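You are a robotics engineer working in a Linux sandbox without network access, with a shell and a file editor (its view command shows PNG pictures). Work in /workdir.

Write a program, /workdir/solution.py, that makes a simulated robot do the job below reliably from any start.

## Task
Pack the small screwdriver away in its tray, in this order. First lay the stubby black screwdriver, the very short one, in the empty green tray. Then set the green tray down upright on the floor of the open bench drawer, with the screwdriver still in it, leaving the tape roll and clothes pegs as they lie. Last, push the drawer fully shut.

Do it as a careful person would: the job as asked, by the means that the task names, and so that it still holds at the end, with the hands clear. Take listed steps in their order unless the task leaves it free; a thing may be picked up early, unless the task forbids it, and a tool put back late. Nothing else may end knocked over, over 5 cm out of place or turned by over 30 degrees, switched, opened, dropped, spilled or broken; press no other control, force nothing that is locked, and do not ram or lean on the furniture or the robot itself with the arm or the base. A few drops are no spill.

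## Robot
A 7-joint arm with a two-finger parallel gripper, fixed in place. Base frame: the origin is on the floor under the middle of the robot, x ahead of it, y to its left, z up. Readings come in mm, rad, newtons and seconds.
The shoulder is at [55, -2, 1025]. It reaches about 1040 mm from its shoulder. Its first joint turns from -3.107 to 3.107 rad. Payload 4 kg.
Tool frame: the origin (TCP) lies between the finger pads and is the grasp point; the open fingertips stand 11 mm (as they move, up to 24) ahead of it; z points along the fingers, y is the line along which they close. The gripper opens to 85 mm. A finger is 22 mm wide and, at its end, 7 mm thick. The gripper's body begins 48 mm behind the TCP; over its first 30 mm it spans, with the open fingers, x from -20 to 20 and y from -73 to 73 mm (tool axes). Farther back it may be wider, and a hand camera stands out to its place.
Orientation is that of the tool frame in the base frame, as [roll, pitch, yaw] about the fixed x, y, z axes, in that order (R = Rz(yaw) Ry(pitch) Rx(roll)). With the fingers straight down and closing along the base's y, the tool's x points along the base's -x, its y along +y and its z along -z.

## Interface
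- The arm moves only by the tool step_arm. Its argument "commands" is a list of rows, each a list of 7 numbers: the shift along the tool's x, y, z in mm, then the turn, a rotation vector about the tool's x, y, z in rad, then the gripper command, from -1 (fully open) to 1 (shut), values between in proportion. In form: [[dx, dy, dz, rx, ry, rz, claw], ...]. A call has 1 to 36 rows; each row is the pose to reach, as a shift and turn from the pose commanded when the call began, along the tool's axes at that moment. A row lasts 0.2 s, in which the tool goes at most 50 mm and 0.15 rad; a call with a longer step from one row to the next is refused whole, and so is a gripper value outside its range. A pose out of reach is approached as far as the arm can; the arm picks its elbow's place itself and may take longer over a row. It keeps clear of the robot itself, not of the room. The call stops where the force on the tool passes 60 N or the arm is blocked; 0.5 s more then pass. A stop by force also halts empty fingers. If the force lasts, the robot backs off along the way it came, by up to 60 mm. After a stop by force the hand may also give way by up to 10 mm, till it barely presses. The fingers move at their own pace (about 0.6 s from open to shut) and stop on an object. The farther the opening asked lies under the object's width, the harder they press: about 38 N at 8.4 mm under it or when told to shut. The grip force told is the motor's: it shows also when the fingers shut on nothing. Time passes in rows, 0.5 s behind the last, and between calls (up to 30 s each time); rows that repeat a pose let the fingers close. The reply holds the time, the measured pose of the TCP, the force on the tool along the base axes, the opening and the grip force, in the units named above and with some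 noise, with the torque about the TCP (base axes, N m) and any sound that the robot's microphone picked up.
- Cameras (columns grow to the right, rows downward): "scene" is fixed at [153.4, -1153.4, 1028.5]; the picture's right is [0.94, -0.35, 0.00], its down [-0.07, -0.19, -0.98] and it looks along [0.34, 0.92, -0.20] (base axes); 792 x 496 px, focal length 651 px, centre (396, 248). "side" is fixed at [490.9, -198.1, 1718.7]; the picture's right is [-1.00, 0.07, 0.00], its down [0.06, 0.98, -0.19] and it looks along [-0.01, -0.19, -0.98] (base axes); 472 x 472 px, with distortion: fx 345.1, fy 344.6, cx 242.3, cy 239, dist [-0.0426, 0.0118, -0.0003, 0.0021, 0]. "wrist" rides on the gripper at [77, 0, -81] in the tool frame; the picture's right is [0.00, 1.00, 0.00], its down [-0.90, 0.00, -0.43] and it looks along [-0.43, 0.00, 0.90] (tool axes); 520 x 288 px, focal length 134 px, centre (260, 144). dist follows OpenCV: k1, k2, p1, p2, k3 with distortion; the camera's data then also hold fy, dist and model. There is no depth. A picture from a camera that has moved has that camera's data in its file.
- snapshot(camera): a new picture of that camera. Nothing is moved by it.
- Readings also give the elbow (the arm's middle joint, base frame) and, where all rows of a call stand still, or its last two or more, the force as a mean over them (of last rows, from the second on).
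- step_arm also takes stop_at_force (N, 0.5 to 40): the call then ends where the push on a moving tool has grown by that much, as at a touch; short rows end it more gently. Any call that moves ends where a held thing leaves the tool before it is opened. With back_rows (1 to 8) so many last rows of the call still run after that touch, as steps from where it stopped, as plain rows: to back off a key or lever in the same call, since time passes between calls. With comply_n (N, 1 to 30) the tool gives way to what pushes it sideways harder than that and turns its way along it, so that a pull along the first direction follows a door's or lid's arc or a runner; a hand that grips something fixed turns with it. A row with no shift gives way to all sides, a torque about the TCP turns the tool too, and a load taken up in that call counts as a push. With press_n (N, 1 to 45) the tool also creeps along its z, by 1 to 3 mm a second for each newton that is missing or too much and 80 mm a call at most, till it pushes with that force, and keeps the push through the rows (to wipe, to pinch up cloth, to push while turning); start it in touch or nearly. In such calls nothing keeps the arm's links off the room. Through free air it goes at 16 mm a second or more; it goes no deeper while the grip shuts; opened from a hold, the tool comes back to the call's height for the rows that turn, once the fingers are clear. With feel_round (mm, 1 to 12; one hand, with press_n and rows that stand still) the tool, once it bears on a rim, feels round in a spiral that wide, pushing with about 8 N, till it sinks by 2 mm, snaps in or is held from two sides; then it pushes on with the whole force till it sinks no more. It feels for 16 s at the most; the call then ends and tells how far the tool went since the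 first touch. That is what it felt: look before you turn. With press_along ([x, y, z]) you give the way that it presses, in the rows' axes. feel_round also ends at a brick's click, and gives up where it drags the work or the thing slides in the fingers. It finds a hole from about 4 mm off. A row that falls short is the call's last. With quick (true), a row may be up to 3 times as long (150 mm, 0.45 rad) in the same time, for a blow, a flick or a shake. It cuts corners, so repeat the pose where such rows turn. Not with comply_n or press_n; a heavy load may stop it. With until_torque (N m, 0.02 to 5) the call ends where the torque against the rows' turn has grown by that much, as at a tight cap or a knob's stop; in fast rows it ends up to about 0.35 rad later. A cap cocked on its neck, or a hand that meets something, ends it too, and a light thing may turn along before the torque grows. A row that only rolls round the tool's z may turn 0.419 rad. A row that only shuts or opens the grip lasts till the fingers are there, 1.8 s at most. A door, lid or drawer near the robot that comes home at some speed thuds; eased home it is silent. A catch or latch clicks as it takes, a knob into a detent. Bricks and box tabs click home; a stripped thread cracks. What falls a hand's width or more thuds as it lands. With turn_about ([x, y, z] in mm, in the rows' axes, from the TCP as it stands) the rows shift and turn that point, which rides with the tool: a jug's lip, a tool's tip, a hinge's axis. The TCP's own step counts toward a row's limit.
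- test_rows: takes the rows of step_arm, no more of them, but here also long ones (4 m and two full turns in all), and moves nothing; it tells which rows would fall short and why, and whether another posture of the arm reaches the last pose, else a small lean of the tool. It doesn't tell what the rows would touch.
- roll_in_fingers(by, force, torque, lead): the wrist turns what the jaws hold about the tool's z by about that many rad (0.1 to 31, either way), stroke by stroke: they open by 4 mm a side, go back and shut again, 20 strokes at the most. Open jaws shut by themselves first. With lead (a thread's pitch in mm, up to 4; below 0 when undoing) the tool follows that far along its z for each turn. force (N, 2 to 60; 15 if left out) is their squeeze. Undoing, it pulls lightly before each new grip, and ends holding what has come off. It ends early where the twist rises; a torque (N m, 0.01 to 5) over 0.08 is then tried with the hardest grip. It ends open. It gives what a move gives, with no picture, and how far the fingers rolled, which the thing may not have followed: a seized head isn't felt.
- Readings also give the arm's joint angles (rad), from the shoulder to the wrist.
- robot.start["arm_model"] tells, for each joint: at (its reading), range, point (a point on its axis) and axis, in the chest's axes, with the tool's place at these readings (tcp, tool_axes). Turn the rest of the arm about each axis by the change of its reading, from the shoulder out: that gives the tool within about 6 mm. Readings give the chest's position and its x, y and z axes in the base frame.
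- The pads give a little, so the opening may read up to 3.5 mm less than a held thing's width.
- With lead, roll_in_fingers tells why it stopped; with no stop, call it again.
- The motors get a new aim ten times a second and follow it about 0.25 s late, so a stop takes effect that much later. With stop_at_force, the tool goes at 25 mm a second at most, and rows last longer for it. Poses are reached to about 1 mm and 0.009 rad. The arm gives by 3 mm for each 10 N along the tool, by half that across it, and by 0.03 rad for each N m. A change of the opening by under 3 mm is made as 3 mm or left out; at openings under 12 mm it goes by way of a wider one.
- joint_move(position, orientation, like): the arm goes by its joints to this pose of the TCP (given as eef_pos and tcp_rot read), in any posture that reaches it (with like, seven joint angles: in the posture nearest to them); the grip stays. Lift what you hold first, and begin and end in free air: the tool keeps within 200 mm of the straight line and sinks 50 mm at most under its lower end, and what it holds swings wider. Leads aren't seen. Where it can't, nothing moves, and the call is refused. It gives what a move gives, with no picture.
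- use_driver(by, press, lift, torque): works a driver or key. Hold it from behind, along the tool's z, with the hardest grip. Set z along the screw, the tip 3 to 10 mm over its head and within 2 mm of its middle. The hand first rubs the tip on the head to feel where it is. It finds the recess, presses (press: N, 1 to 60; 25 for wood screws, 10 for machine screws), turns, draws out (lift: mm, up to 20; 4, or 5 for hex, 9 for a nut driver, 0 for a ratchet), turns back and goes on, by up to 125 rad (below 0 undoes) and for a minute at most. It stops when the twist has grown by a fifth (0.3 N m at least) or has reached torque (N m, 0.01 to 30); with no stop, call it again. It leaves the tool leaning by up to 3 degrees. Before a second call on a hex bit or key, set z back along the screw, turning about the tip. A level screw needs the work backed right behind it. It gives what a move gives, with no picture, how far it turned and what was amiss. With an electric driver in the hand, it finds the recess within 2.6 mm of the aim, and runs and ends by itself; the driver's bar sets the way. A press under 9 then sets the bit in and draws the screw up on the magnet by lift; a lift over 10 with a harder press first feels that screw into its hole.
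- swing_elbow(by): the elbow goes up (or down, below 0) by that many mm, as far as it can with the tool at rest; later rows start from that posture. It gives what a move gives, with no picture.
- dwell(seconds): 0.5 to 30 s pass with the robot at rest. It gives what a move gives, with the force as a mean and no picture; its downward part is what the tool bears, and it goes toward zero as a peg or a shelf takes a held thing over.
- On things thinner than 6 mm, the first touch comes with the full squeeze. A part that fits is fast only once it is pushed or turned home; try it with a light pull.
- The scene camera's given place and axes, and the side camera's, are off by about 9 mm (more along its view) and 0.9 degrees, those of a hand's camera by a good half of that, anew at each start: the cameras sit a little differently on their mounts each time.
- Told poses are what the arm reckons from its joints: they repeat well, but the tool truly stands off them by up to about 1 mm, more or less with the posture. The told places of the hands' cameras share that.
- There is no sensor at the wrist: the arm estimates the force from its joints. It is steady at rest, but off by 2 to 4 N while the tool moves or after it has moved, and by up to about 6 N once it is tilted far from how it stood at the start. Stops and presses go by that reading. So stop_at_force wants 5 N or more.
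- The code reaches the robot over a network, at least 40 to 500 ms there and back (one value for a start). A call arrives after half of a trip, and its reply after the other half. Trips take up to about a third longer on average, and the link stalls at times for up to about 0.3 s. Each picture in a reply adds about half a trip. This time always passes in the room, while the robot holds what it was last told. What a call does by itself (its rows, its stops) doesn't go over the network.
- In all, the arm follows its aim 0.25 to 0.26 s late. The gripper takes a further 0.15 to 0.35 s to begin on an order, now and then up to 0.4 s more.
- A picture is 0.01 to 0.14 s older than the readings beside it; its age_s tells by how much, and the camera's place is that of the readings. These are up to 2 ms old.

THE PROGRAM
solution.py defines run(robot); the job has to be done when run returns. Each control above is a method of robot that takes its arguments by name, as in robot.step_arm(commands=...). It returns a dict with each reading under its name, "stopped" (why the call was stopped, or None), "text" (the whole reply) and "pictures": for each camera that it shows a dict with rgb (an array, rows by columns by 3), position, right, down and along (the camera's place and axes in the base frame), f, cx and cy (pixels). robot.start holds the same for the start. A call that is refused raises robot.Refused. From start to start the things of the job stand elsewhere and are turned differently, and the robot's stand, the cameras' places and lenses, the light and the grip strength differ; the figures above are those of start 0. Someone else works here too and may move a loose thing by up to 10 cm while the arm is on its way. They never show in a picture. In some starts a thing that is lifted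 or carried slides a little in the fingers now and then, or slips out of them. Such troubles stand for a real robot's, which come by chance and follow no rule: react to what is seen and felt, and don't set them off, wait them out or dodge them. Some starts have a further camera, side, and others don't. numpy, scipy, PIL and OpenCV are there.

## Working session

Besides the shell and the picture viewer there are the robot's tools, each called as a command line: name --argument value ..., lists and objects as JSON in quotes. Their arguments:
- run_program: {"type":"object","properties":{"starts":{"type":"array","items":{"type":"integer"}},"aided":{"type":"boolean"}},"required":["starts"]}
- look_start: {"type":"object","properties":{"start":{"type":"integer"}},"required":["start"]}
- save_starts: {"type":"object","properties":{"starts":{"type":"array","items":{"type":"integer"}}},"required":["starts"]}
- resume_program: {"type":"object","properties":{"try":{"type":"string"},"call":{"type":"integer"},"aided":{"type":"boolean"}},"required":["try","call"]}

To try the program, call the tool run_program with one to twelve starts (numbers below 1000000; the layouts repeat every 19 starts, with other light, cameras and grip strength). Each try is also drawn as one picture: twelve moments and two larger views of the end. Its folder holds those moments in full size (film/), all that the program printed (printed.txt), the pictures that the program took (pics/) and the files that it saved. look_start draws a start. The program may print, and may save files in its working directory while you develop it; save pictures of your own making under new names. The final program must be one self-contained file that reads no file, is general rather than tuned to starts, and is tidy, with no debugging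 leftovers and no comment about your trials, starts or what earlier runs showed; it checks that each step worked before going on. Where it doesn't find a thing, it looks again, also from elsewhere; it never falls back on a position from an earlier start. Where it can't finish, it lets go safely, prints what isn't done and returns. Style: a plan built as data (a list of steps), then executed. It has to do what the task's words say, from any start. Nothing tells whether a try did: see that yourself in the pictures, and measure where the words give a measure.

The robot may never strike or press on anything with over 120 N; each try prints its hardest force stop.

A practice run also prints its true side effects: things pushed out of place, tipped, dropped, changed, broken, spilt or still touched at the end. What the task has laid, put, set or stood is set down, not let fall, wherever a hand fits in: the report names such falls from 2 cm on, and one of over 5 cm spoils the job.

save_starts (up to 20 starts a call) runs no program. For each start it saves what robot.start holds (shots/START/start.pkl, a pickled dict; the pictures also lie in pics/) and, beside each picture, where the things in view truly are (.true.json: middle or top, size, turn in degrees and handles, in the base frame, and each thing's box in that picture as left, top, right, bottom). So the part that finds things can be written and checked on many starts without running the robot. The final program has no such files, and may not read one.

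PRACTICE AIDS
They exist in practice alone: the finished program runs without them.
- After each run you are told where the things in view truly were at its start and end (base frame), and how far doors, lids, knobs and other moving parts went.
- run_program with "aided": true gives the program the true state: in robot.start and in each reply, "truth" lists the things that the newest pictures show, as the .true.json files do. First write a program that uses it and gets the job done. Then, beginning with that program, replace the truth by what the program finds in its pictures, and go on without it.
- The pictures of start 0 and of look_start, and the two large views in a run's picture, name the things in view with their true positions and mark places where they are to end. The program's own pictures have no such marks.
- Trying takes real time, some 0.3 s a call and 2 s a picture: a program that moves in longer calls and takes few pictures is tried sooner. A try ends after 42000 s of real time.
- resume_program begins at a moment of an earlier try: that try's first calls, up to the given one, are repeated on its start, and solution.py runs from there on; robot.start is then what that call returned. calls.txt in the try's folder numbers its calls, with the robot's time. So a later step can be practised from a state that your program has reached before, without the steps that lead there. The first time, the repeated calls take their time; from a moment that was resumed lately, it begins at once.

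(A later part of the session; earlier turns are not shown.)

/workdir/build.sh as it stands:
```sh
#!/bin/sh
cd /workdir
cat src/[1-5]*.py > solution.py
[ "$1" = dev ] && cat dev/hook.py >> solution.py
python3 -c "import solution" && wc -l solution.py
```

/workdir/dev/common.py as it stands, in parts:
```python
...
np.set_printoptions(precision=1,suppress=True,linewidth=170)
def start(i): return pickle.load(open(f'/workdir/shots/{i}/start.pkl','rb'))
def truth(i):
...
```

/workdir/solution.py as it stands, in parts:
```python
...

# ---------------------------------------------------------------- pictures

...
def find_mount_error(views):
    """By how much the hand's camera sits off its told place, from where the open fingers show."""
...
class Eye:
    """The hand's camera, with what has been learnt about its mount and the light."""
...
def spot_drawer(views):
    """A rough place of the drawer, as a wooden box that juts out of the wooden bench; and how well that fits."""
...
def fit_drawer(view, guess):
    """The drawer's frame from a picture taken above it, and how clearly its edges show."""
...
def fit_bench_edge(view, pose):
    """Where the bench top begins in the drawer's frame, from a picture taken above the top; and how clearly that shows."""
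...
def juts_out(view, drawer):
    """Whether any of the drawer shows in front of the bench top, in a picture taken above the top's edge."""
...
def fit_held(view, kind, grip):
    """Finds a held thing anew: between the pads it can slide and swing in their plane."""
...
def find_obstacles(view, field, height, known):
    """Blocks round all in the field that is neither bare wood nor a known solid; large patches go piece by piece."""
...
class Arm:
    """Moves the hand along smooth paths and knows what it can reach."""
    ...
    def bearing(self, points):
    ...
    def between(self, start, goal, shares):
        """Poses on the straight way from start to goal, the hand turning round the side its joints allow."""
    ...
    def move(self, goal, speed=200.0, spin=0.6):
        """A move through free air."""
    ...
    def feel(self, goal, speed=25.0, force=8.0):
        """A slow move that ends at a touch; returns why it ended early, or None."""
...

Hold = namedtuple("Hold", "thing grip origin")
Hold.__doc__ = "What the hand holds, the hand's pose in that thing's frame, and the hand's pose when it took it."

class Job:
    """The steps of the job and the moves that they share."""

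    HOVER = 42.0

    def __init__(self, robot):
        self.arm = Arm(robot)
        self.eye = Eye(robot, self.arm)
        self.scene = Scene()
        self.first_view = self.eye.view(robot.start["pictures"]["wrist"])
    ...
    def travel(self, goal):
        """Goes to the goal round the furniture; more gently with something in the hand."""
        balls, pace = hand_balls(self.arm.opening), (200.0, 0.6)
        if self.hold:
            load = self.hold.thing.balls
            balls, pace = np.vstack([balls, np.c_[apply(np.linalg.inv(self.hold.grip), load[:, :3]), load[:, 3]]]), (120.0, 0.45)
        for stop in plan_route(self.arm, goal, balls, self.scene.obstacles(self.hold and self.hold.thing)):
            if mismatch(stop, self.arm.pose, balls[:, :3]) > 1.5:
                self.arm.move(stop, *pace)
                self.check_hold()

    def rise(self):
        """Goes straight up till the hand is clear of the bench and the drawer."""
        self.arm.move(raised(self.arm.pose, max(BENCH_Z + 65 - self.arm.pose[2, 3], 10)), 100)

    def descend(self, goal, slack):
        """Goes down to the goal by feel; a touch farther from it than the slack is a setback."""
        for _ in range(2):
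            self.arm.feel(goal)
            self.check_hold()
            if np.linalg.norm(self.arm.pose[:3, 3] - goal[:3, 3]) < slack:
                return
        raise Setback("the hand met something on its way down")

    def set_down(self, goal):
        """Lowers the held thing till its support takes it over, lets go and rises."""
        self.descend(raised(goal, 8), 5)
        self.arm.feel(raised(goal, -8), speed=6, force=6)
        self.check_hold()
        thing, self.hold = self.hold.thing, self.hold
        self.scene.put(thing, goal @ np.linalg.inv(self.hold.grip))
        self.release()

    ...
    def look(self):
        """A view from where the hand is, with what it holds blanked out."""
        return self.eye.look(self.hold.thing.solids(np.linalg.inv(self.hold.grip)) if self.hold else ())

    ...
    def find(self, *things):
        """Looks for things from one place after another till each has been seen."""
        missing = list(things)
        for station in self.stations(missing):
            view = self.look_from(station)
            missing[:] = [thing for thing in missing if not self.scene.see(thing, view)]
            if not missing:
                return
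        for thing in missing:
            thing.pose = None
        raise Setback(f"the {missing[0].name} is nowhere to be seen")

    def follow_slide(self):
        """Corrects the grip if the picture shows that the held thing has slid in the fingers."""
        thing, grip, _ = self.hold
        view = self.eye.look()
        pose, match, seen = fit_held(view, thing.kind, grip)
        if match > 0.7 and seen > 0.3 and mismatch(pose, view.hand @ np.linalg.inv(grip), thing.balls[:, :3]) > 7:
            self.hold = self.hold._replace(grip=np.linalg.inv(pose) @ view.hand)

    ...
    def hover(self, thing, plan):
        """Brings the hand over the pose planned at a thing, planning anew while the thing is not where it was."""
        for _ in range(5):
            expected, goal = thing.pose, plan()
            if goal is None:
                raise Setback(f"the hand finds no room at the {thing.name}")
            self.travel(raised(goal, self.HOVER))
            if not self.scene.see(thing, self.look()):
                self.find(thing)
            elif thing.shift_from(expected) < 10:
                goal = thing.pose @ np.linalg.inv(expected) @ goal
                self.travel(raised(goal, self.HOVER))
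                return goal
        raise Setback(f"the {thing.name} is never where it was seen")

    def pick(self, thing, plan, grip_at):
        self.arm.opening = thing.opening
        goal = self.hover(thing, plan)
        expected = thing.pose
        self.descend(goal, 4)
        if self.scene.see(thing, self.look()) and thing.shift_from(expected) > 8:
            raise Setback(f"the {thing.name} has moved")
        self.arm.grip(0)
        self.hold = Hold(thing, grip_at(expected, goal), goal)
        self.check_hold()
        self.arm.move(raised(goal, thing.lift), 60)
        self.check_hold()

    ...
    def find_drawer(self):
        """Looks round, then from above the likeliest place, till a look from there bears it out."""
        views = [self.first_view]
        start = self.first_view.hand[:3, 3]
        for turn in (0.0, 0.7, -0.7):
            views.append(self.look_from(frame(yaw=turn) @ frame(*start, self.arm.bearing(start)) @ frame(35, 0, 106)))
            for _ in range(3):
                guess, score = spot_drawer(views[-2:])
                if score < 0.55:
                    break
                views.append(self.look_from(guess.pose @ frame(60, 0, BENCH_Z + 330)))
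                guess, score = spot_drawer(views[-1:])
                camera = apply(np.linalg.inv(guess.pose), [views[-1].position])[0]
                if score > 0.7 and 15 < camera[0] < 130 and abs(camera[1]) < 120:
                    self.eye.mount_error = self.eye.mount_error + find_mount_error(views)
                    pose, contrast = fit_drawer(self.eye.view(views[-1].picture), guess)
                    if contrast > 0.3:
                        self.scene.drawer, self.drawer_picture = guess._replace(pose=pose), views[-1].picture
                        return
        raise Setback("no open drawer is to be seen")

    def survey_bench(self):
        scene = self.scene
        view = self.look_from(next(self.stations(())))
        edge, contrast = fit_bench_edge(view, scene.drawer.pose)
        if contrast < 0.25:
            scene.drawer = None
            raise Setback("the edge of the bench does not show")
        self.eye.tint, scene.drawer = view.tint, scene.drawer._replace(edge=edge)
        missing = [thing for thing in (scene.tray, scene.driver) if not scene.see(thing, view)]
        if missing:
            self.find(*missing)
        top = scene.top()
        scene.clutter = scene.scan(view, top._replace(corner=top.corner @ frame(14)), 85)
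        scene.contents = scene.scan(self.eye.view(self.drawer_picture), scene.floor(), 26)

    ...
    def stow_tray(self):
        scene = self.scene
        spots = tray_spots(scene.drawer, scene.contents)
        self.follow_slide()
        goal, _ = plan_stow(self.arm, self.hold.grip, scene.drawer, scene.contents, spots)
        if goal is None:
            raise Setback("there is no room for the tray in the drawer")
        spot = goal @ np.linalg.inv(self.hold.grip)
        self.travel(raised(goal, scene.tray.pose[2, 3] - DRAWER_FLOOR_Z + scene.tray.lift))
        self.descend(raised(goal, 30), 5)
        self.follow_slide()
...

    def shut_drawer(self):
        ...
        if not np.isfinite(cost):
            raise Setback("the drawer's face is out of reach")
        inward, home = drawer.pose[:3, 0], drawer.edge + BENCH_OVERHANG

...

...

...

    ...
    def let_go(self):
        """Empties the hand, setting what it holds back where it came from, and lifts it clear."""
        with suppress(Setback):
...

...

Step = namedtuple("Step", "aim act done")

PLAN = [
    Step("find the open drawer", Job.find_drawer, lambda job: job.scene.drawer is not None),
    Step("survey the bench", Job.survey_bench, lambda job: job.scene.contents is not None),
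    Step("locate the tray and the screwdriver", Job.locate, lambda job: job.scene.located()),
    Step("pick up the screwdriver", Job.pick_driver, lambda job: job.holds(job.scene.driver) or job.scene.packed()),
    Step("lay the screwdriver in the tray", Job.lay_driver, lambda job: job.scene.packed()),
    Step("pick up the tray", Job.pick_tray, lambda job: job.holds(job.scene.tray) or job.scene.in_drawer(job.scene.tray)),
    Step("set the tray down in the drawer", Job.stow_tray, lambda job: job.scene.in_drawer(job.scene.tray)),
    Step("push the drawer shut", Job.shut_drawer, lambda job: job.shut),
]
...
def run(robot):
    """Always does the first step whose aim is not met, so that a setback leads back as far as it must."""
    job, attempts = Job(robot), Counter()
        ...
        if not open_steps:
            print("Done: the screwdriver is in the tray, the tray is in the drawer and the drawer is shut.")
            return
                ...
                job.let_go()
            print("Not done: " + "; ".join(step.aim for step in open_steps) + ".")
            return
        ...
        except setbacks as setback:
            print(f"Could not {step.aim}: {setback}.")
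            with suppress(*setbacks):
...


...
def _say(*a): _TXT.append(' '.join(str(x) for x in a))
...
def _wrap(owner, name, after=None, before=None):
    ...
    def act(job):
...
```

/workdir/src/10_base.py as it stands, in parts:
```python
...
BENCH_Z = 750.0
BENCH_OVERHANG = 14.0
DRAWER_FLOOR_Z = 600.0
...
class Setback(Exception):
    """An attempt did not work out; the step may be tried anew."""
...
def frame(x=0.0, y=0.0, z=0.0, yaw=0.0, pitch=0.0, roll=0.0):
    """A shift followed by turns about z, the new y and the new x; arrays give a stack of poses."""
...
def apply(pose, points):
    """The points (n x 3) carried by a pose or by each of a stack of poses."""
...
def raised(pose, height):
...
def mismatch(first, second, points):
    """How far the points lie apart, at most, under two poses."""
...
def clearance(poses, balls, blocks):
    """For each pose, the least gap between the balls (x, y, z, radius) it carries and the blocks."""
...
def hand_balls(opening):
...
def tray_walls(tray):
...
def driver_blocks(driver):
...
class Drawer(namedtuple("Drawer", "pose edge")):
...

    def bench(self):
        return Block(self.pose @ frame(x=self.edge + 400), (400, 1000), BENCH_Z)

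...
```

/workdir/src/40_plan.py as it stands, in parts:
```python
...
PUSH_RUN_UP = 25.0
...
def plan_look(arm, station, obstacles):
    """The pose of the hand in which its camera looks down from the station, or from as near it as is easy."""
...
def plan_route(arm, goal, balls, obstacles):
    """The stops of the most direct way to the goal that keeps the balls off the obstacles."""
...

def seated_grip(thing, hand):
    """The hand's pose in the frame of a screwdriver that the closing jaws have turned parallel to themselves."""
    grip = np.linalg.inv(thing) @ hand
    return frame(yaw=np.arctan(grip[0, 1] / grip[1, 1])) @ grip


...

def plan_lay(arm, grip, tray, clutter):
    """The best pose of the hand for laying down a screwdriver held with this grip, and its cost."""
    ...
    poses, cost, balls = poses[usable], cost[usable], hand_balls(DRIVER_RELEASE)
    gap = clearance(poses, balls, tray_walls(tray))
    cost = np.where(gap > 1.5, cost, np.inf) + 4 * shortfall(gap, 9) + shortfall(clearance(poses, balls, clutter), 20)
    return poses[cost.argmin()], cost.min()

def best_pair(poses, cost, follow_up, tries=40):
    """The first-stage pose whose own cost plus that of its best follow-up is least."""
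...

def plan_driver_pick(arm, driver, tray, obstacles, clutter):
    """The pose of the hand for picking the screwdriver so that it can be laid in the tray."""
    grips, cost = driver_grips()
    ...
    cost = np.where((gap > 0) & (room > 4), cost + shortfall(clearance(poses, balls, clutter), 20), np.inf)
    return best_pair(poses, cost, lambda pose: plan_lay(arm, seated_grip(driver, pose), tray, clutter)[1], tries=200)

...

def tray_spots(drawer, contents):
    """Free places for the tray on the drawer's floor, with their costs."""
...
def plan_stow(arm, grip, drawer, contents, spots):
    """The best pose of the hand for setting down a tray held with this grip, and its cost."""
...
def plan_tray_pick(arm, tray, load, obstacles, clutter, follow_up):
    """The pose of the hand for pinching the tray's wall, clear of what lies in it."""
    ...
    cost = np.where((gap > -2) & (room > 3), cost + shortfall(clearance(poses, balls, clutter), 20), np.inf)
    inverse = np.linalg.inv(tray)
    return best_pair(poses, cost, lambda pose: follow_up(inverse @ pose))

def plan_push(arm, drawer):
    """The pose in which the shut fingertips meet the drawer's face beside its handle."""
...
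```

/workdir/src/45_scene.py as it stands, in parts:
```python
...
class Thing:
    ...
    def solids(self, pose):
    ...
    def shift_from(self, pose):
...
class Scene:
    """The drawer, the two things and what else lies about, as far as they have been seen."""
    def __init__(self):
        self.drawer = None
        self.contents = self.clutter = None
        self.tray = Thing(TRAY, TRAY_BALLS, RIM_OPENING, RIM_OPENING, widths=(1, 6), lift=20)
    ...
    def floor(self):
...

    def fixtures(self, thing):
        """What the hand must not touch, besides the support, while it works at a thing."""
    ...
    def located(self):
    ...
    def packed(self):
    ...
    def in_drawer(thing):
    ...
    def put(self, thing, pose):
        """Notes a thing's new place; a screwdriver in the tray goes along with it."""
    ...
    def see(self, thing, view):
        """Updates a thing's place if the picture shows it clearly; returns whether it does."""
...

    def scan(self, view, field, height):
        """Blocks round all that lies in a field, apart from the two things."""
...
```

View /workdir/dev/a.png

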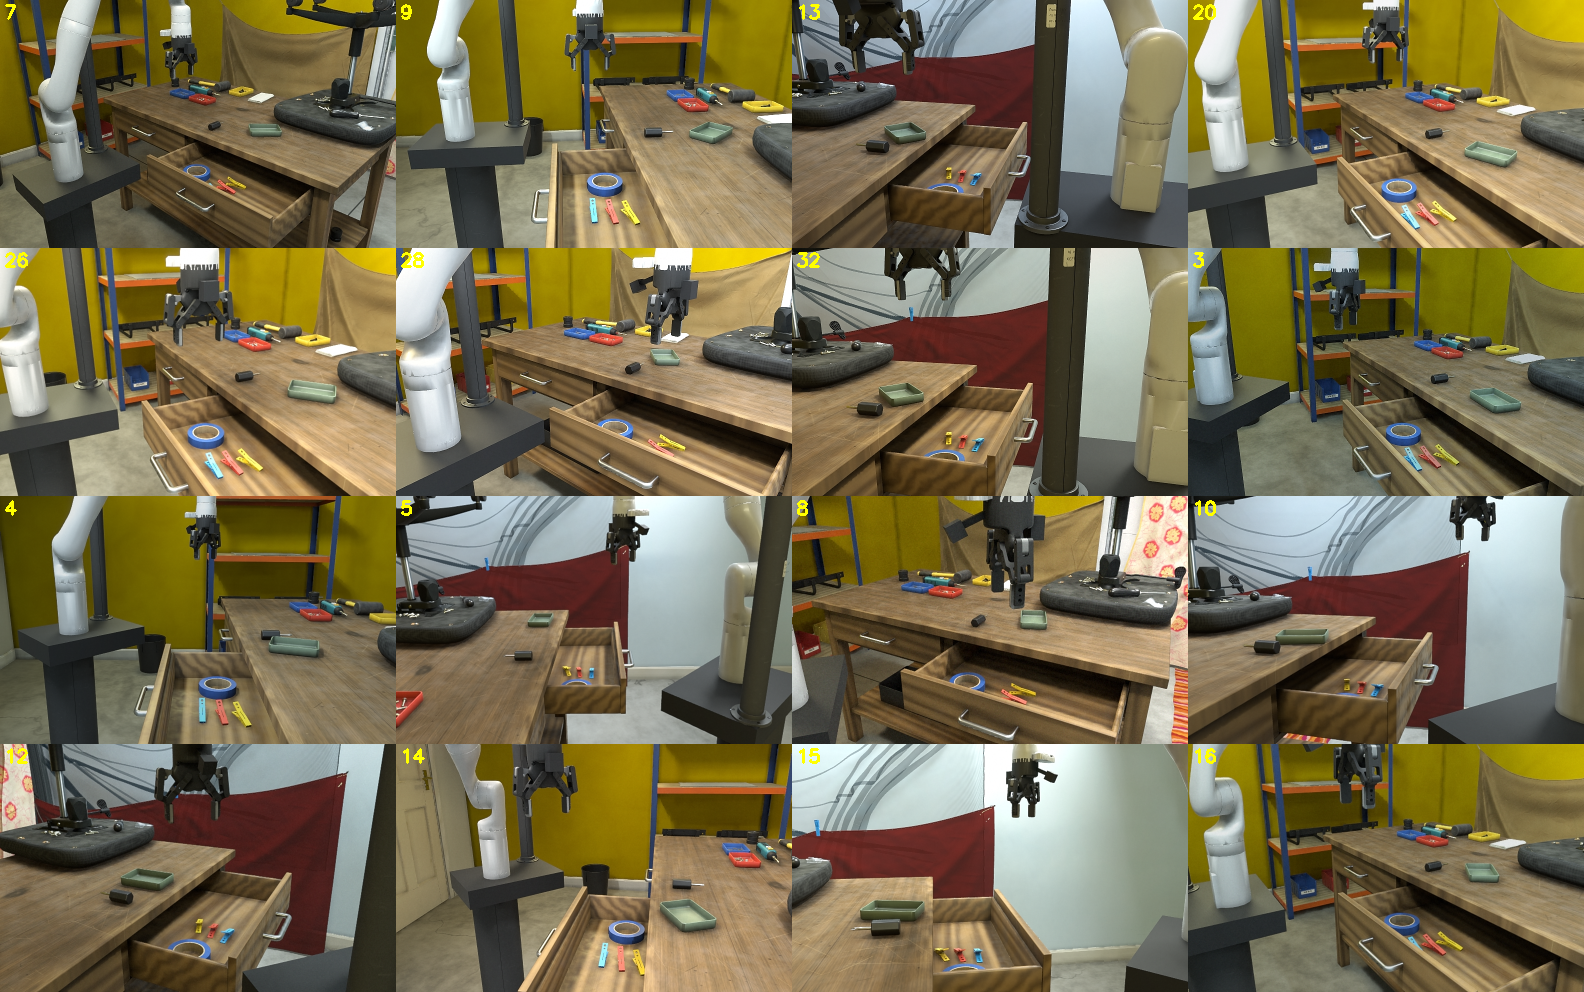

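```bash
cd /workdir && python3 - <<'E'
def sub(path, old, new):
    s=open(path).read(); assert s.count(old)==1,(path,old,s.count(old)); open(path,'w').write(s.replace(old,new))
sub('src/40_plan.py','def plan_lay(arm, grip, tray, clutter):','def plan_lay(arm, grip, tray, fixtures, clutter):')
sub('src/40_plan.py','''    gap = clearance(poses, balls, tray_walls(tray))
''','''    gap = clearance(poses, balls, [*tray_walls(tray), *fixtures])
''')
sub('src/40_plan.py','''def plan_driver_pick(arm, driver, tray, obstacles, clutter):
    """The pose of the hand for picking the screwdriver so that it can be laid in the tray."""''','''def plan_driver_pick(arm, driver, obstacles, clutter, follow_up):
    """The pose of the hand for picking the screwdriver so that it can be laid down again."""''')
sub('src/40_plan.py','lambda pose: plan_lay(arm, seated_grip(driver, pose), tray, clutter)[1], tries=200)','lambda pose: follow_up(seated_grip(driver, pose)), tries=200)')
sub('src/40_plan.py','def seated_grip(thing, hand):','def seated_grip(driver, hand):')
sub('src/40_plan.py','    grip = np.linalg.inv(thing) @ hand\n','    grip = np.linalg.inv(driver) @ hand\n')
sub('src/40_plan.py','''def tray_spots(drawer, contents):''','''def plain_grip(tray, hand):
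    return np.linalg.inv(tray) @ hand


def tray_spots(drawer, contents):''')
sub('src/40_plan.py','''    inverse = np.linalg.inv(tray)
    return best_pair(poses, cost, lambda pose: follow_up(inverse @ pose))''','''    return best_pair(poses, cost, lambda pose: follow_up(plain_grip(tray, pose)))''')
E
cat > src/50_job.py <<'E'


# ---------------------------------------------------------------- the job

Hold = namedtuple("Hold", "thing grip origin")
Hold.__doc__ = "What the hand holds, the hand's pose in that thing's frame, and the hand's pose when it took it."


class Job:
    """The steps of the job and the moves that they share."""

    HOVER = 42.0

    def __init__(self, robot):
        self.arm = Arm(robot)
        self.eye = Eye(robot, self.arm)
        self.scene = Scene()
        self.first_view = self.eye.view(robot.start["pictures"]["wrist"])
        self.drawer_picture = None
        self.hold = None
        self.set_in = self.pushed = self.shut = False

    def holds(self, thing):
        return self.hold is not None and self.hold.thing is thing

    def stowed(self):
        return self.set_in and self.scene.in_drawer(self.scene.tray)

    # ---- moving

    def check_hold(self):
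        if self.hold and self.arm.width < 1:
            thing, self.hold = self.hold.thing, None
            raise Setback(f"the {thing.name} has slipped out of the fingers")

    def obstacles(self):
        return self.scene.obstacles(self.hold and self.hold.thing)

    def travel(self, goal):
        """Goes to the goal round the furniture; more gently with something in the hand."""
        balls, pace = hand_balls(self.arm.opening), (200.0, 0.6)
        if self.hold:
            load = self.hold.thing.balls
            balls, pace = np.vstack([balls, np.c_[apply(np.linalg.inv(self.hold.grip), load[:, :3]), load[:, 3]]]), (120.0, 0.45)
        for stop in plan_route(self.arm, goal, balls, self.obstacles()):
            if mismatch(stop, self.arm.pose, balls[:, :3]) > 1.5:
                self.arm.move(stop, *pace)
                self.check_hold()

    def rise(self):
        """Goes straight up till the hand is clear of the bench and the drawer."""
        self.arm.move(raised(self.arm.pose, max(BENCH_Z + 65 - self.arm.pose[2, 3], 10)), speed=100)

    def descend(self, goal):
        """Goes down to the goal by feel; a touch that holds it off twice is a setback."""
        for _ in range(2):
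            self.arm.feel(goal)
            self.check_hold()
            if np.linalg.norm(self.arm.pose[:3, 3] - goal[:3, 3]) < 4.5:
                return
        raise Setback("the hand met something on its way down")

    def release(self):
        opening, self.hold = self.hold.thing.release, None
        self.arm.grip(opening)
        self.rise()

    def set_down(self, goal):
        """Lowers the held thing till its support takes it over, lets go and rises."""
        self.descend(raised(goal, 8))
        self.arm.feel(raised(goal, -8), speed=6, force=6)
        self.check_hold()
        self.scene.put(self.hold.thing, goal @ np.linalg.inv(self.hold.grip))
        self.release()

    # ---- looking

    def look(self):
        """A view from where the hand is, with what it holds blanked out."""
        return self.eye.look(self.hold.thing.solids(np.linalg.inv(self.hold.grip)) if self.hold else ())

    def look_from(self, station):
        self.travel(plan_look(self.arm, station, self.obstacles()))
        return self.look()

    def find(self, *things):
        """Looks for things from close above their last places, then from all round, till each has been seen."""
        near = [frame(*thing.pose[:2, 3], BENCH_Z + 210, self.arm.bearing(thing.pose[:3, 3])) @ frame(-50)
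                for thing in things if thing.pose is not None]
        missing = list(things)
        for station in near + self.scene.vantages():
            view = self.look_from(station)
            while missing and self.scene.see(missing[0], view):
                del missing[0]
            if not missing:
                return
        missing[0].pose = None
        raise Setback(f"the {missing[0].name} is nowhere to be seen")

    def follow_slide(self):
        """Corrects the grip if the picture shows that the held thing has slid in the fingers."""
        thing, grip, _ = self.hold
        view = self.eye.look()
        pose, match, seen = fit_held(view, thing.kind, grip)
        if match > 0.7 and seen > 0.3 and mismatch(pose, view.hand @ np.linalg.inv(grip), thing.balls[:, :3]) > 7:
            self.hold = self.hold._replace(grip=np.linalg.inv(pose) @ view.hand)

    # ---- picking

    def hover(self, thing, plan):
        """Brings the hand over the pose planned at a thing, planning anew while the thing is not where it was."""
        for _ in range(5):
            expected, (goal, _) = thing.pose, plan()
            if goal is None:
                raise Setback(f"the hand cannot get at the {thing.name}")
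            self.travel(raised(goal, self.HOVER))
            if not self.scene.see(thing, self.look()):
                self.find(thing)
            elif thing.shift_from(expected) < 10:
                goal = thing.pose @ np.linalg.inv(expected) @ goal
                self.travel(raised(goal, self.HOVER))
                return goal
        raise Setback(f"the {thing.name} is never where it was seen")

    def pick(self, thing, plan, grip_of):
        """Takes a thing and lifts it a little, checking before, at and after the grip that it is there."""
        self.arm.opening = thing.opening
        goal = self.hover(thing, plan)
        expected = thing.pose
        self.descend(goal)
        if self.scene.see(thing, self.look()) and thing.shift_from(expected) > 8:
            raise Setback(f"the {thing.name} has moved")
        self.arm.grip(0)
        if not thing.widths[0] < self.arm.width < thing.widths[1]:
            self.arm.grip(thing.opening)
            raise Setback(f"the fingers did not close on the {thing.name}")
        self.hold = Hold(thing, grip_of(expected, goal), goal)
        self.arm.move(raised(goal, thing.lift), speed=60)
        self.check_hold()

    def lay_plan(self, grip):
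        scene = self.scene
        return plan_lay(self.arm, grip, scene.tray.pose, scene.fixtures(scene.tray), scene.clutter)

    def stow_plan(self, grip):
        scene = self.scene
        return plan_stow(self.arm, grip, scene.drawer, scene.contents, scene.spots)

    # ---- the steps

    def find_drawer(self):
        """Looks round, then from above the likeliest place, till a look from there bears it out."""
        views = [self.first_view]
        start = self.first_view.hand[:3, 3]
        for turn in (0.0, -0.7, 0.7):
            views.append(self.look_from(frame(yaw=turn) @ frame(*start, self.arm.bearing(start)) @ frame(35, 0, 106)))
            guess, score = spot_drawer([views[0], views[-1]])
            for _ in range(3):
                if score < 0.5:
                    break
                views.append(self.look_from(guess.vantage()))
                guess, score = spot_drawer(views[-1:])
                x, y, _ = apply(np.linalg.inv(guess.pose), [views[-1].position])[0]
                if score > 0.65 and 15 < x < 130 and abs(y) < 120:
                    self.eye.mount_error = find_mount_error(views)
                    pose, contrast = fit_drawer(self.eye.view(views[-1].picture), guess)
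                    if contrast > 0.3:
                        self.scene.drawer, self.drawer_picture = guess._replace(pose=pose), views[-1].picture
                        return
        raise Setback("no open drawer is to be seen")

    def survey_bench(self):
        """Finds the bench's edge, the two things, and what else lies on the bench and in the drawer."""
        scene = self.scene
        view = self.look_from(scene.vantages()[0])
        edge, contrast = fit_bench_edge(view, scene.drawer.pose)
        if contrast < 0.25:
            scene.drawer = None
            raise Setback("the edge of the bench does not show")
        self.eye.tint, scene.drawer = view.tint, scene.drawer._replace(edge=edge)
        if not (scene.see(scene.tray, view) and scene.see(scene.driver, view)):
            self.locate()
        scene.scan_bench(view)
        scene.scan_drawer(self.eye.view(self.drawer_picture))

    def locate(self):
        self.find(self.scene.tray, self.scene.driver)

    def pick_driver(self):
        scene, self.set_in = self.scene, False
        self.pick(scene.driver, lambda: plan_driver_pick(
            self.arm, scene.driver.pose, tray_walls(scene.tray.pose) + scene.fixtures(scene.driver), scene.clutter,
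            lambda grip: self.lay_plan(grip)[1]), seated_grip)

    def lay_driver(self):
        self.set_down(self.hover(self.scene.tray, lambda: self.lay_plan(self.hold.grip)))
        self.locate()

    def pick_tray(self):
        """A tray that has fallen into the drawer is taken again too, unless the hand cannot get at it."""
        scene = self.scene

        def plan():
            return plan_tray_pick(self.arm, scene.tray.pose, driver_blocks(scene.driver.pose), scene.fixtures(scene.tray),
                                  scene.clutter, lambda grip: self.stow_plan(grip)[1])

        self.set_in = scene.in_drawer(scene.tray) and plan()[0] is None
        if not self.set_in:
            self.pick(scene.tray, plan, plain_grip)

    def stow_tray(self):
        tray = self.scene.tray
        self.follow_slide()
        goal, _ = self.stow_plan(self.hold.grip)
        if goal is None:
            raise Setback("there is no room for the tray in the drawer")
        spot = goal @ np.linalg.inv(self.hold.grip)
        self.travel(raised(goal, tray.pose[2, 3] + tray.lift - DRAWER_FLOOR_Z))
        self.descend(raised(goal, 30))
        self.follow_slide()
        self.set_down(spot @ self.hold.grip)
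        self.set_in = True
        self.locate()

    def shut_drawer(self):
        """Pushes the face with the shut fingertips, creeps the last of the way and presses till it gives no more."""
        arm, drawer = self.arm, self.scene.drawer
        touch, cost = plan_push(arm, drawer)
        if not np.isfinite(cost):
            raise Setback("the drawer's face is out of reach")
        inward, home = drawer.pose[:3, 0], drawer.edge + BENCH_OVERHANG

        def pushed_by(depth):
            return frame(*depth * inward) @ touch

        def depth():
            return (arm.pose[:3, 3] - touch[:3, 3]) @ inward

        arm.opening = 0.0
        self.travel(raised(pushed_by(-PUSH_RUN_UP), 150))
        self.descend(pushed_by(-PUSH_RUN_UP))
        self.pushed = True
        arm.feel(pushed_by(home - 15), force=40)
        for speed, force in ((3, 15), (5, 30), (10, 40)):
            before = depth()
            felt_home = arm.feel(pushed_by(home + 25), speed, force) is not None and depth() > home - 8
            if felt_home and depth() - before < 1.5:
                break
        arm.move(pushed_by(max(depth() - 100, -PUSH_RUN_UP)), speed=100)
        self.rise()
        self.shut = felt_home and not juts_out(self.look_from(drawer.pose @ frame(drawer.edge + 20, 0, BENCH_Z + 280)), drawer)

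    # ---- setbacks

    def let_go(self):
        """Empties the hand, setting what it holds back where it came from, and lifts it clear."""
        with suppress(Setback):
            self.check_hold()
            if self.hold:
                self.travel(raised(self.hold.origin, self.hold.thing.lift))
        if self.hold:
            self.arm.feel(raised(self.arm.pose, -200), speed=12, force=6)
            self.release()
        else:
            self.rise()

    def regroup(self):
        """After a setback: empties the hand and, unless the drawer has been pushed, looks at everything anew."""
        self.let_go()
        if self.scene.contents is not None and not self.pushed:
            self.locate()
            self.scene.scan_drawer(self.look_from(self.scene.drawer.vantage()))


# ---------------------------------------------------------------- the plan

Step = namedtuple("Step", "aim act done")

PLAN = [
    Step("find the open drawer", Job.find_drawer, lambda job: job.scene.drawer is not None),
    Step("survey the bench", Job.survey_bench, lambda job: job.scene.contents is not None),
    Step("locate the tray and the screwdriver", Job.locate, lambda job: job.scene.located()),
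    Step("pick up the screwdriver", Job.pick_driver, lambda job: job.holds(job.scene.driver) or job.scene.packed()),
    Step("lay the screwdriver in the tray", Job.lay_driver, lambda job: job.scene.packed()),
    Step("pick up the tray", Job.pick_tray, lambda job: job.holds(job.scene.tray) or job.stowed()),
    Step("set the tray down in the drawer", Job.stow_tray, Job.stowed),
    Step("push the drawer shut", Job.shut_drawer, lambda job: job.shut),
]
ATTEMPTS = 6


def run(robot):
    """Always does the first step whose aim is not met, so that a setback leads back as far as it must."""
    job, attempts = Job(robot), Counter()
    setbacks = (Setback, robot.Refused)
    while True:
        open_steps = [step for step in PLAN if not step.done(job)]
        if not open_steps:
            print("Done: the screwdriver is in the tray, the tray is in the drawer and the drawer is shut.")
            return
        step = open_steps[0]
        attempts[step.aim] += 1
        if attempts[step.aim] > ATTEMPTS:
            with suppress(*setbacks):
                job.let_go()
            print("Not done: " + "; ".join(step.aim for step in open_steps) + ".")
            return
        try:
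            step.act(job)
        except setbacks as setback:
            print(f"Could not {step.aim}: {setback}.")
            with suppress(*setbacks):
                job.regroup()
E
python3 - <<'E'
def sub(path, old, new):
    s=open(path).read(); assert s.count(old)==1,(path,old,s.count(old)); open(path,'w').write(s.replace(old,new))
sub('/workdir/src/10_base.py','''    def bench(self):''','''    def vantage(self):
        """A place for the camera from which it sees the open drawer's edges and floor."""
        return self.pose @ frame(60, 0, BENCH_Z + 330)

    def bench(self):''')
sub('/workdir/src/45_scene.py','self.contents = self.clutter = None','self.clutter = self.contents = self.spots = None')
sub('/workdir/src/45_scene.py','''    def fixtures(self, thing):''','''    def vantages(self):
        """Places for the camera over the bench top and over the drawer."""
        places = ((45, 60, 340), (45, -150, 240), (45, 300, 240), (-170, -120, 200), (-170, 120, 200))
        return [self.drawer.pose @ frame(self.drawer.edge + x, y, BENCH_Z + z) for x, y, z in places]

    def fixtures(self, thing):''')
s=open('/workdir/src/45_scene.py').read()
s=s[:s.index('    def scan(self')]+'''    def solids(self):
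        return [solid for thing in (self.tray, self.driver) for solid in thing.solids(thing.pose)]

    def scan_bench(self, view):
        top = self.top()
        self.clutter = find_obstacles(view, top._replace(corner=top.corner @ frame(14)), 85, self.solids())

    def scan_drawer(self, view):
        self.contents = find_obstacles(view, self.floor(), 26, self.solids())
        self.spots = tray_spots(self.drawer, self.contents)
'''
open('/workdir/src/45_scene.py','w').write(s)
E
cat > dev/inject.py <<'E'

# ======== fault injection (test builds only): wrong beliefs and drops
_MODES = {}   # filled by build
_once = set()
def _first(k):
    if k in _once: return False
    _once.add(k); return True
def _mode(job):
    return _MODES.get(round(job.arm.robot.start['eef_pos'][0]), {})
def _shift(job, thing, d):
    job.scene.put(thing, frame(*(job.scene.drawer.pose[:3, :3] @ (d[0], d[1], 0))) @ thing.pose); _say('INJECT shift', thing.name, d)
def _drop(job):
    o = job.arm.opening; job.arm.grip(job.arm.width + 12); job.arm.grip(o); _say('INJECT drop')
def _before_hover(job, thing, plan):
    key = 'driver' if thing is job.scene.driver else 'lay' if job.hold else 'tray'
    m = _mode(job)
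    if key in m and _first(key): _shift(job, thing, m[key])
_wrap(Job, 'hover', before=_before_hover)
def _before_travel(job, goal):
    m = _mode(job)
    if job.hold:
        key = 'drop_driver' if job.hold.thing is job.scene.driver else 'drop_tray'
        if key in m and _first(key):
            job.arm.move(job.arm.between(job.arm.pose, goal, [m[key]])[0], 120, 0.45); _drop(job); job.check_hold()
_wrap(Job, 'travel', before=_before_travel)
def _before_set(job, goal):
    m = _mode(job); key = 'low_driver' if job.hold.thing is job.scene.driver else 'low_tray'
    if key in m and _first(key): _drop(job)
    if 'abort' in m and _first('abort' + key): raise Setback('injected')
_wrap(Job, 'set_down', before=_before_set)
E
cat > dev/mkinject.py <<'E'
import sys,pickle,os
modes=eval(sys.argv[1]); os.system('/workdir/build.sh dev')
M={round(pickle.load(open(f'/workdir/shots/{i}/start.pkl','rb'))['eef_pos'][0]):m for i,m in modes.items()}; assert len(M)==len(modes)
open('/workdir/solution.py','a').write(open('/workdir/dev/inject.py').read().replace('_MODES = {}','_MODES = '+repr(M)))
E
python3 dev/mkinject.py "{20:dict(driver=(0,100),lay=(-60,60),tray=(0,-50)), 29:dict(drop_driver=0.5,drop_tray=0.1), 31:dict(drop_tray=1.0), 32:dict(low_driver=1,low_tray=1), 33:dict(abort=1)}"; python3 -c "import solution"
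```

```text
1287 solution.py
```

run_program --starts '[20,29,31,32,33]' --aided true

```text
start 20: the program ran to its end; ended at 149 s after 59 calls; force stops 0; side effects: none; picture: runs/008_start20/film.png
truly, at the start (base frame, mm): stubby screwdriver middle [150.0, 653.0, 765.0], turned 0.0 degrees; the green parts tray top [367.0, 681.0, 753.0], turned -157.0 degrees; green parts tray middle [367.0, 681.0, 762.0], turned -157.0 degrees; the right bench drawer top [371.0, 490.0, 600.0], turned 0.0 degrees; right bench drawer middle [371.0, 485.0, 623.0], slid to 250.0 (shut 0.0, open 330.0); masking tape middle [200.0, 470.0, 612.0], turned 0.0 degrees
truly, at the end (base frame, mm): stubby screwdriver middle [498.0, 690.0, 619.0], turned 0.0 degrees; green parts tray middle [500.0, 691.0, 612.0], turned -90.0 degrees; right bench drawer middle [371.0, 735.0, 623.0], slid to -0.0 (shut 0.0, open 330.0); jaw of the blue spare peg middle [352.0, 670.0, 615.0], turned to -0.0 degrees (shut 0.0, open 22.0); clothes peg middle [347.0, 670.0, 601.0], turned 0.0 degrees; jaw of the red spare peg middle [362.0, 720.0, 615.0], turned to -0.0 degrees (shut 0.0, open 22.0); clothes peg middle [358.0, 720.0, 601.0], turned 10.0 degrees; jaw of the yellow spare peg middle [372.0, 771.0, 615.0], turned to -0.0 degrees (shut 0.0, open 22.0); clothes peg middle [368.0, 769.0, 601.0], turned 20.0 degrees; masking tape middle [200.0, 720.0, 612.0], turned 0.0 degrees
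truly, parts that move: right bench drawer slides from 0 (shut) to 330 (open) mm: 250 at the start, -0 to 250 on the way, -0 at the end; jaw of the blue spare peg turns from 0 (shut) to 22 (open) degrees: -0 at the start, -0 to -0 on the way, -0 at the end; jaw of the red spare peg turns from 0 (shut) to 22 (open) degrees: -0 at the start, -0 to -0 on the way, -0 at the end; jaw of the yellow spare peg turns from 0 (shut) to 22 (open) degrees: -0 at the start, -0 to -0 on the way, -0 at the end; left bench drawer slides from 0 (shut) to 330 (open) mm: 0 at the start, 0 to 0 on the way, 0 at the end
Done: the screwdriver is in the tray, the tray is in the drawer and the drawer is shut.

start 29: the program ran to its end; ended at 173 s after 81 calls; force stops 0; side effects: none; picture: runs/008_start29/film.png
truly, at the start (base frame, mm): stubby screwdriver middle [638.0, 356.0, 765.0], turned -45.0 degrees; the green parts tray top [704.0, 231.0, 753.0], turned 63.0 degrees; green parts tray middle [704.0, 231.0, 762.0], turned 63.0 degrees; the right bench drawer top [680.0, 84.0, 600.0], turned -45.0 degrees; right bench drawer middle [676.0, 80.0, 623.0], slid to 250.0 (shut 0.0, open 330.0)
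truly, at the end (base frame, mm): stubby screwdriver middle [901.0, 147.0, 619.0], turned -47.0 degrees; green parts tray middle [902.0, 145.0, 612.0], turned 45.0 degrees; right bench drawer middle [853.0, 257.0, 623.0], slid to -0.0 (shut 0.0, open 330.0); jaw of the blue spare peg middle [793.0, 225.0, 615.0], turned to -0.0 degrees (shut 0.0, open 22.0); clothes peg middle [790.0, 228.0, 601.0], turned -45.0 degrees; jaw of the red spare peg middle [836.0, 254.0, 615.0], turned to -0.0 degrees (shut 0.0, open 22.0); jaw of the yellow spare peg middle [878.0, 282.0, 615.0], turned to -0.0 degrees (shut 0.0, open 22.0); masking tape middle [721.0, 368.0, 612.0], turned -45.0 degrees
truly, parts that move: right bench drawer slides from 0 (shut) to 330 (open) mm: 250 at the start, -0 to 250 on the way, -0 at the end; jaw of the blue spare peg turns from 0 (shut) to 22 (open) degrees: -0 at the start, -0 to -0 on the way, -0 at the end; jaw of the red spare peg turns from 0 (shut) to 22 (open) degrees: -0 at the start, -0 to -0 on the way, -0 at the end; jaw of the yellow spare peg turns from 0 (shut) to 22 (open) degrees: -0 at the start, -0 to -0 on the way, -0 at the end; left bench drawer slides from 0 (shut) to 330 (open) mm: 0 at the start, 0 to 0 on the way, 0 at the end
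Could not pick up the screwdriver: a move ended early (stopped in row 6: the held thing left the tool; the commanded pose is now the measured one).
Could not set the tray down in the drawer: the green tray has slipped out of the fingers.
Done: the screwdriver is in the tray, the tray is in the drawer and the drawer is shut.

start 31: the program ran to its end; ended at 143 s after 66 calls; force stops 0; side effects: empty tray was dropped, not set down; picture: runs/008_start31/film.png
truly, at the start (base frame, mm): stubby screwdriver middle [532.0, 391.0, 765.0], turned -45.0 degrees; the green parts tray top [626.0, 288.0, 753.0], turned 46.0 degrees; green parts tray middle [626.0, 288.0, 762.0], turned 46.0 degrees; the right bench drawer top [574.0, 120.0, 600.0], turned -45.0 degrees; right bench drawer middle [570.0, 116.0, 623.0], slid to 250.0 (shut 0.0, open 330.0); jaw of the blue spare peg middle [510.0, 84.0, 615.0], turned to -0.0 degrees (shut 0.0, open 22.0); jaw of the red spare peg middle [553.0, 112.0, 615.0], turned to -0.0 degrees (shut 0.0, open 22.0); clothes peg middle [507.0, 87.0, 601.0], turned -45.0 degrees; masking tape middle [438.0, 226.0, 612.0], turned -45.0 degrees; clothes peg middle [549.0, 115.0, 601.0], turned -35.0 degrees; jaw of the yellow spare peg middle [596.0, 141.0, 615.0], turned to -0.0 degrees (shut 0.0, open 22.0); clothes peg middle [592.0, 143.0, 601.0], turned -25.0 degrees
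truly, at the end (base frame, mm): stubby screwdriver middle [838.0, 142.0, 619.0], turned -45.0 degrees; green parts tray middle [831.0, 144.0, 612.0], turned 45.0 degrees; right bench drawer middle [746.0, 293.0, 623.0], slid to -0.0 (shut 0.0, open 330.0); jaw of the blue spare peg middle [687.0, 261.0, 615.0], turned to -0.0 degrees (shut 0.0, open 22.0); clothes peg middle [684.0, 264.0, 601.0], turned -45.0 degrees; jaw of the red spare peg middle [730.0, 289.0, 615.0], turned to -0.0 degrees (shut 0.0, open 22.0); clothes peg middle [726.0, 292.0, 601.0], turned -35.0 degrees; jaw of the yellow spare peg middle [772.0, 318.0, 615.0], turned to -0.0 degrees (shut 0.0, open 22.0); clothes peg middle [768.0, 320.0, 601.0], turned -25.0 degrees; masking tape middle [615.0, 403.0, 612.0], turned -45.0 degrees
truly, parts that move: right bench drawer slides from 0 (shut) to 330 (open) mm: 250 at the start, -0 to 250 on the way, -0 at the end; jaw of the blue spare peg turns from 0 (shut) to 22 (open) degrees: -0 at the start, -0 to -0 on the way, -0 at the end; jaw of the red spare peg turns from 0 (shut) to 22 (open) degrees: -0 at the start, -0 to -0 on the way, -0 at the end; jaw of the yellow spare peg turns from 0 (shut) to 22 (open) degrees: -0 at the start, -0 to -0 on the way, -0 at the end
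Could not set the tray down in the drawer: the green tray has slipped out of the fingers.
Done: the screwdriver is in the tray, the tray is in the drawer and the drawer is shut.

start 32: the program ran to its end; ended at 166 s after 70 calls; force stops 0; side effects: none; picture: runs/008_start32/film.png
truly, at the start (base frame, mm): stubby screwdriver middle [150.0, 653.0, 765.0], turned 0.0 degrees; the green parts tray top [282.0, 623.0, 753.0], turned 47.0 degrees; green parts tray middle [282.0, 623.0, 762.0], turned 47.0 degrees; the right bench drawer top [371.0, 490.0, 600.0], turned 0.0 degrees; right bench drawer middle [371.0, 485.0, 623.0], slid to 250.0 (shut 0.0, open 330.0); masking tape middle [200.0, 470.0, 612.0], turned 0.0 degrees
truly, at the end (base frame, mm): stubby screwdriver middle [493.0, 699.0, 619.0], turned 2.0 degrees; green parts tray middle [496.0, 692.0, 612.0], turned 91.0 degrees; right bench drawer middle [371.0, 735.0, 623.0], slid to -0.0 (shut 0.0, open 330.0); jaw of the blue spare peg middle [352.0, 670.0, 615.0], turned to -0.0 degrees (shut 0.0, open 22.0); jaw of the red spare peg middle [362.0, 720.0, 615.0], turned to -0.0 degrees (shut 0.0, open 22.0); clothes peg middle [358.0, 720.0, 601.0], turned 10.0 degrees; jaw of the yellow spare peg middle [372.0, 771.0, 615.0], turned to -0.0 degrees (shut 0.0, open 22.0); clothes peg middle [368.0, 769.0, 601.0], turned 20.0 degrees; masking tape middle [200.0, 720.0, 612.0], turned 0.0 degrees
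truly, parts that move: right bench drawer slides from 0 (shut) to 330 (open) mm: 250 at the start, -0 to 250 on the way, -0 at the end; jaw of the blue spare peg turns from 0 (shut) to 22 (open) degrees: -0 at the start, -0 to -0 on the way, -0 at the end; jaw of the red spare peg turns from 0 (shut) to 22 (open) degrees: -0 at the start, -0 to -0 on the way, -0 at the end; jaw of the yellow spare peg turns from 0 (shut) to 22 (open) degrees: -0 at the start, -0 to -0 on the way, -0 at the end
Could not lay the screwdriver in the tray: the screwdriver has slipped out of the fingers.
Could not set the tray down in the drawer: the green tray has slipped out of the fingers.
Done: the screwdriver is in the tray, the tray is in the drawer and the drawer is shut.

start 33: the program ran to its end; ended at 218 s after 88 calls; force stops 0; side effects: none; picture: runs/008_start33/film.png
truly, at the start (base frame, mm): stubby screwdriver middle [567.0, 426.0, 765.0], turned -45.0 degrees; the green parts tray top [707.0, 257.0, 753.0], turned -20.0 degrees; green parts tray middle [707.0, 257.0, 762.0], turned -20.0 degrees; the right bench drawer top [609.0, 155.0, 600.0], turned -45.0 degrees; right bench drawer middle [605.0, 151.0, 623.0], slid to 250.0 (shut 0.0, open 330.0); masking tape middle [474.0, 262.0, 612.0], turned -45.0 degrees
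truly, at the end (base frame, mm): stubby screwdriver middle [842.0, 206.0, 619.0], turned -45.0 degrees; green parts tray middle [842.0, 208.0, 612.0], turned 45.0 degrees; right bench drawer middle [782.0, 328.0, 623.0], slid to -0.0 (shut 0.0, open 330.0); jaw of the blue spare peg middle [723.0, 296.0, 615.0], turned to -0.0 degrees (shut 0.0, open 22.0); clothes peg middle [719.0, 299.0, 601.0], turned -45.0 degrees; jaw of the red spare peg middle [765.0, 324.0, 615.0], turned to -0.0 degrees (shut 0.0, open 22.0); clothes peg middle [762.0, 327.0, 601.0], turned -35.0 degrees; jaw of the yellow spare peg middle [808.0, 353.0, 615.0], turned to -0.0 degrees (shut 0.0, open 22.0); clothes peg middle [804.0, 355.0, 601.0], turned -25.0 degrees; masking tape middle [651.0, 438.0, 612.0], turned -45.0 degrees
truly, parts that move: right bench drawer slides from 0 (shut) to 330 (open) mm: 250 at the start, -0 to 250 on the way, -0 at the end; jaw of the blue spare peg turns from 0 (shut) to 22 (open) degrees: -0 at the start, -0 to -0 on the way, -0 at the end; jaw of the red spare peg turns from 0 (shut) to 22 (open) degrees: -0 at the start, -0 to -0 on the way, -0 at the end; jaw of the yellow spare peg turns from 0 (shut) to 22 (open) degrees: -0 at the start, -0 to -0 on the way, -0 at the end
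Could not lay the screwdriver in the tray: injected.
Could not set the tray down in the drawer: injected.
Done: the screwdriver is in the tray, the tray is in the drawer and the drawer is shut.
```

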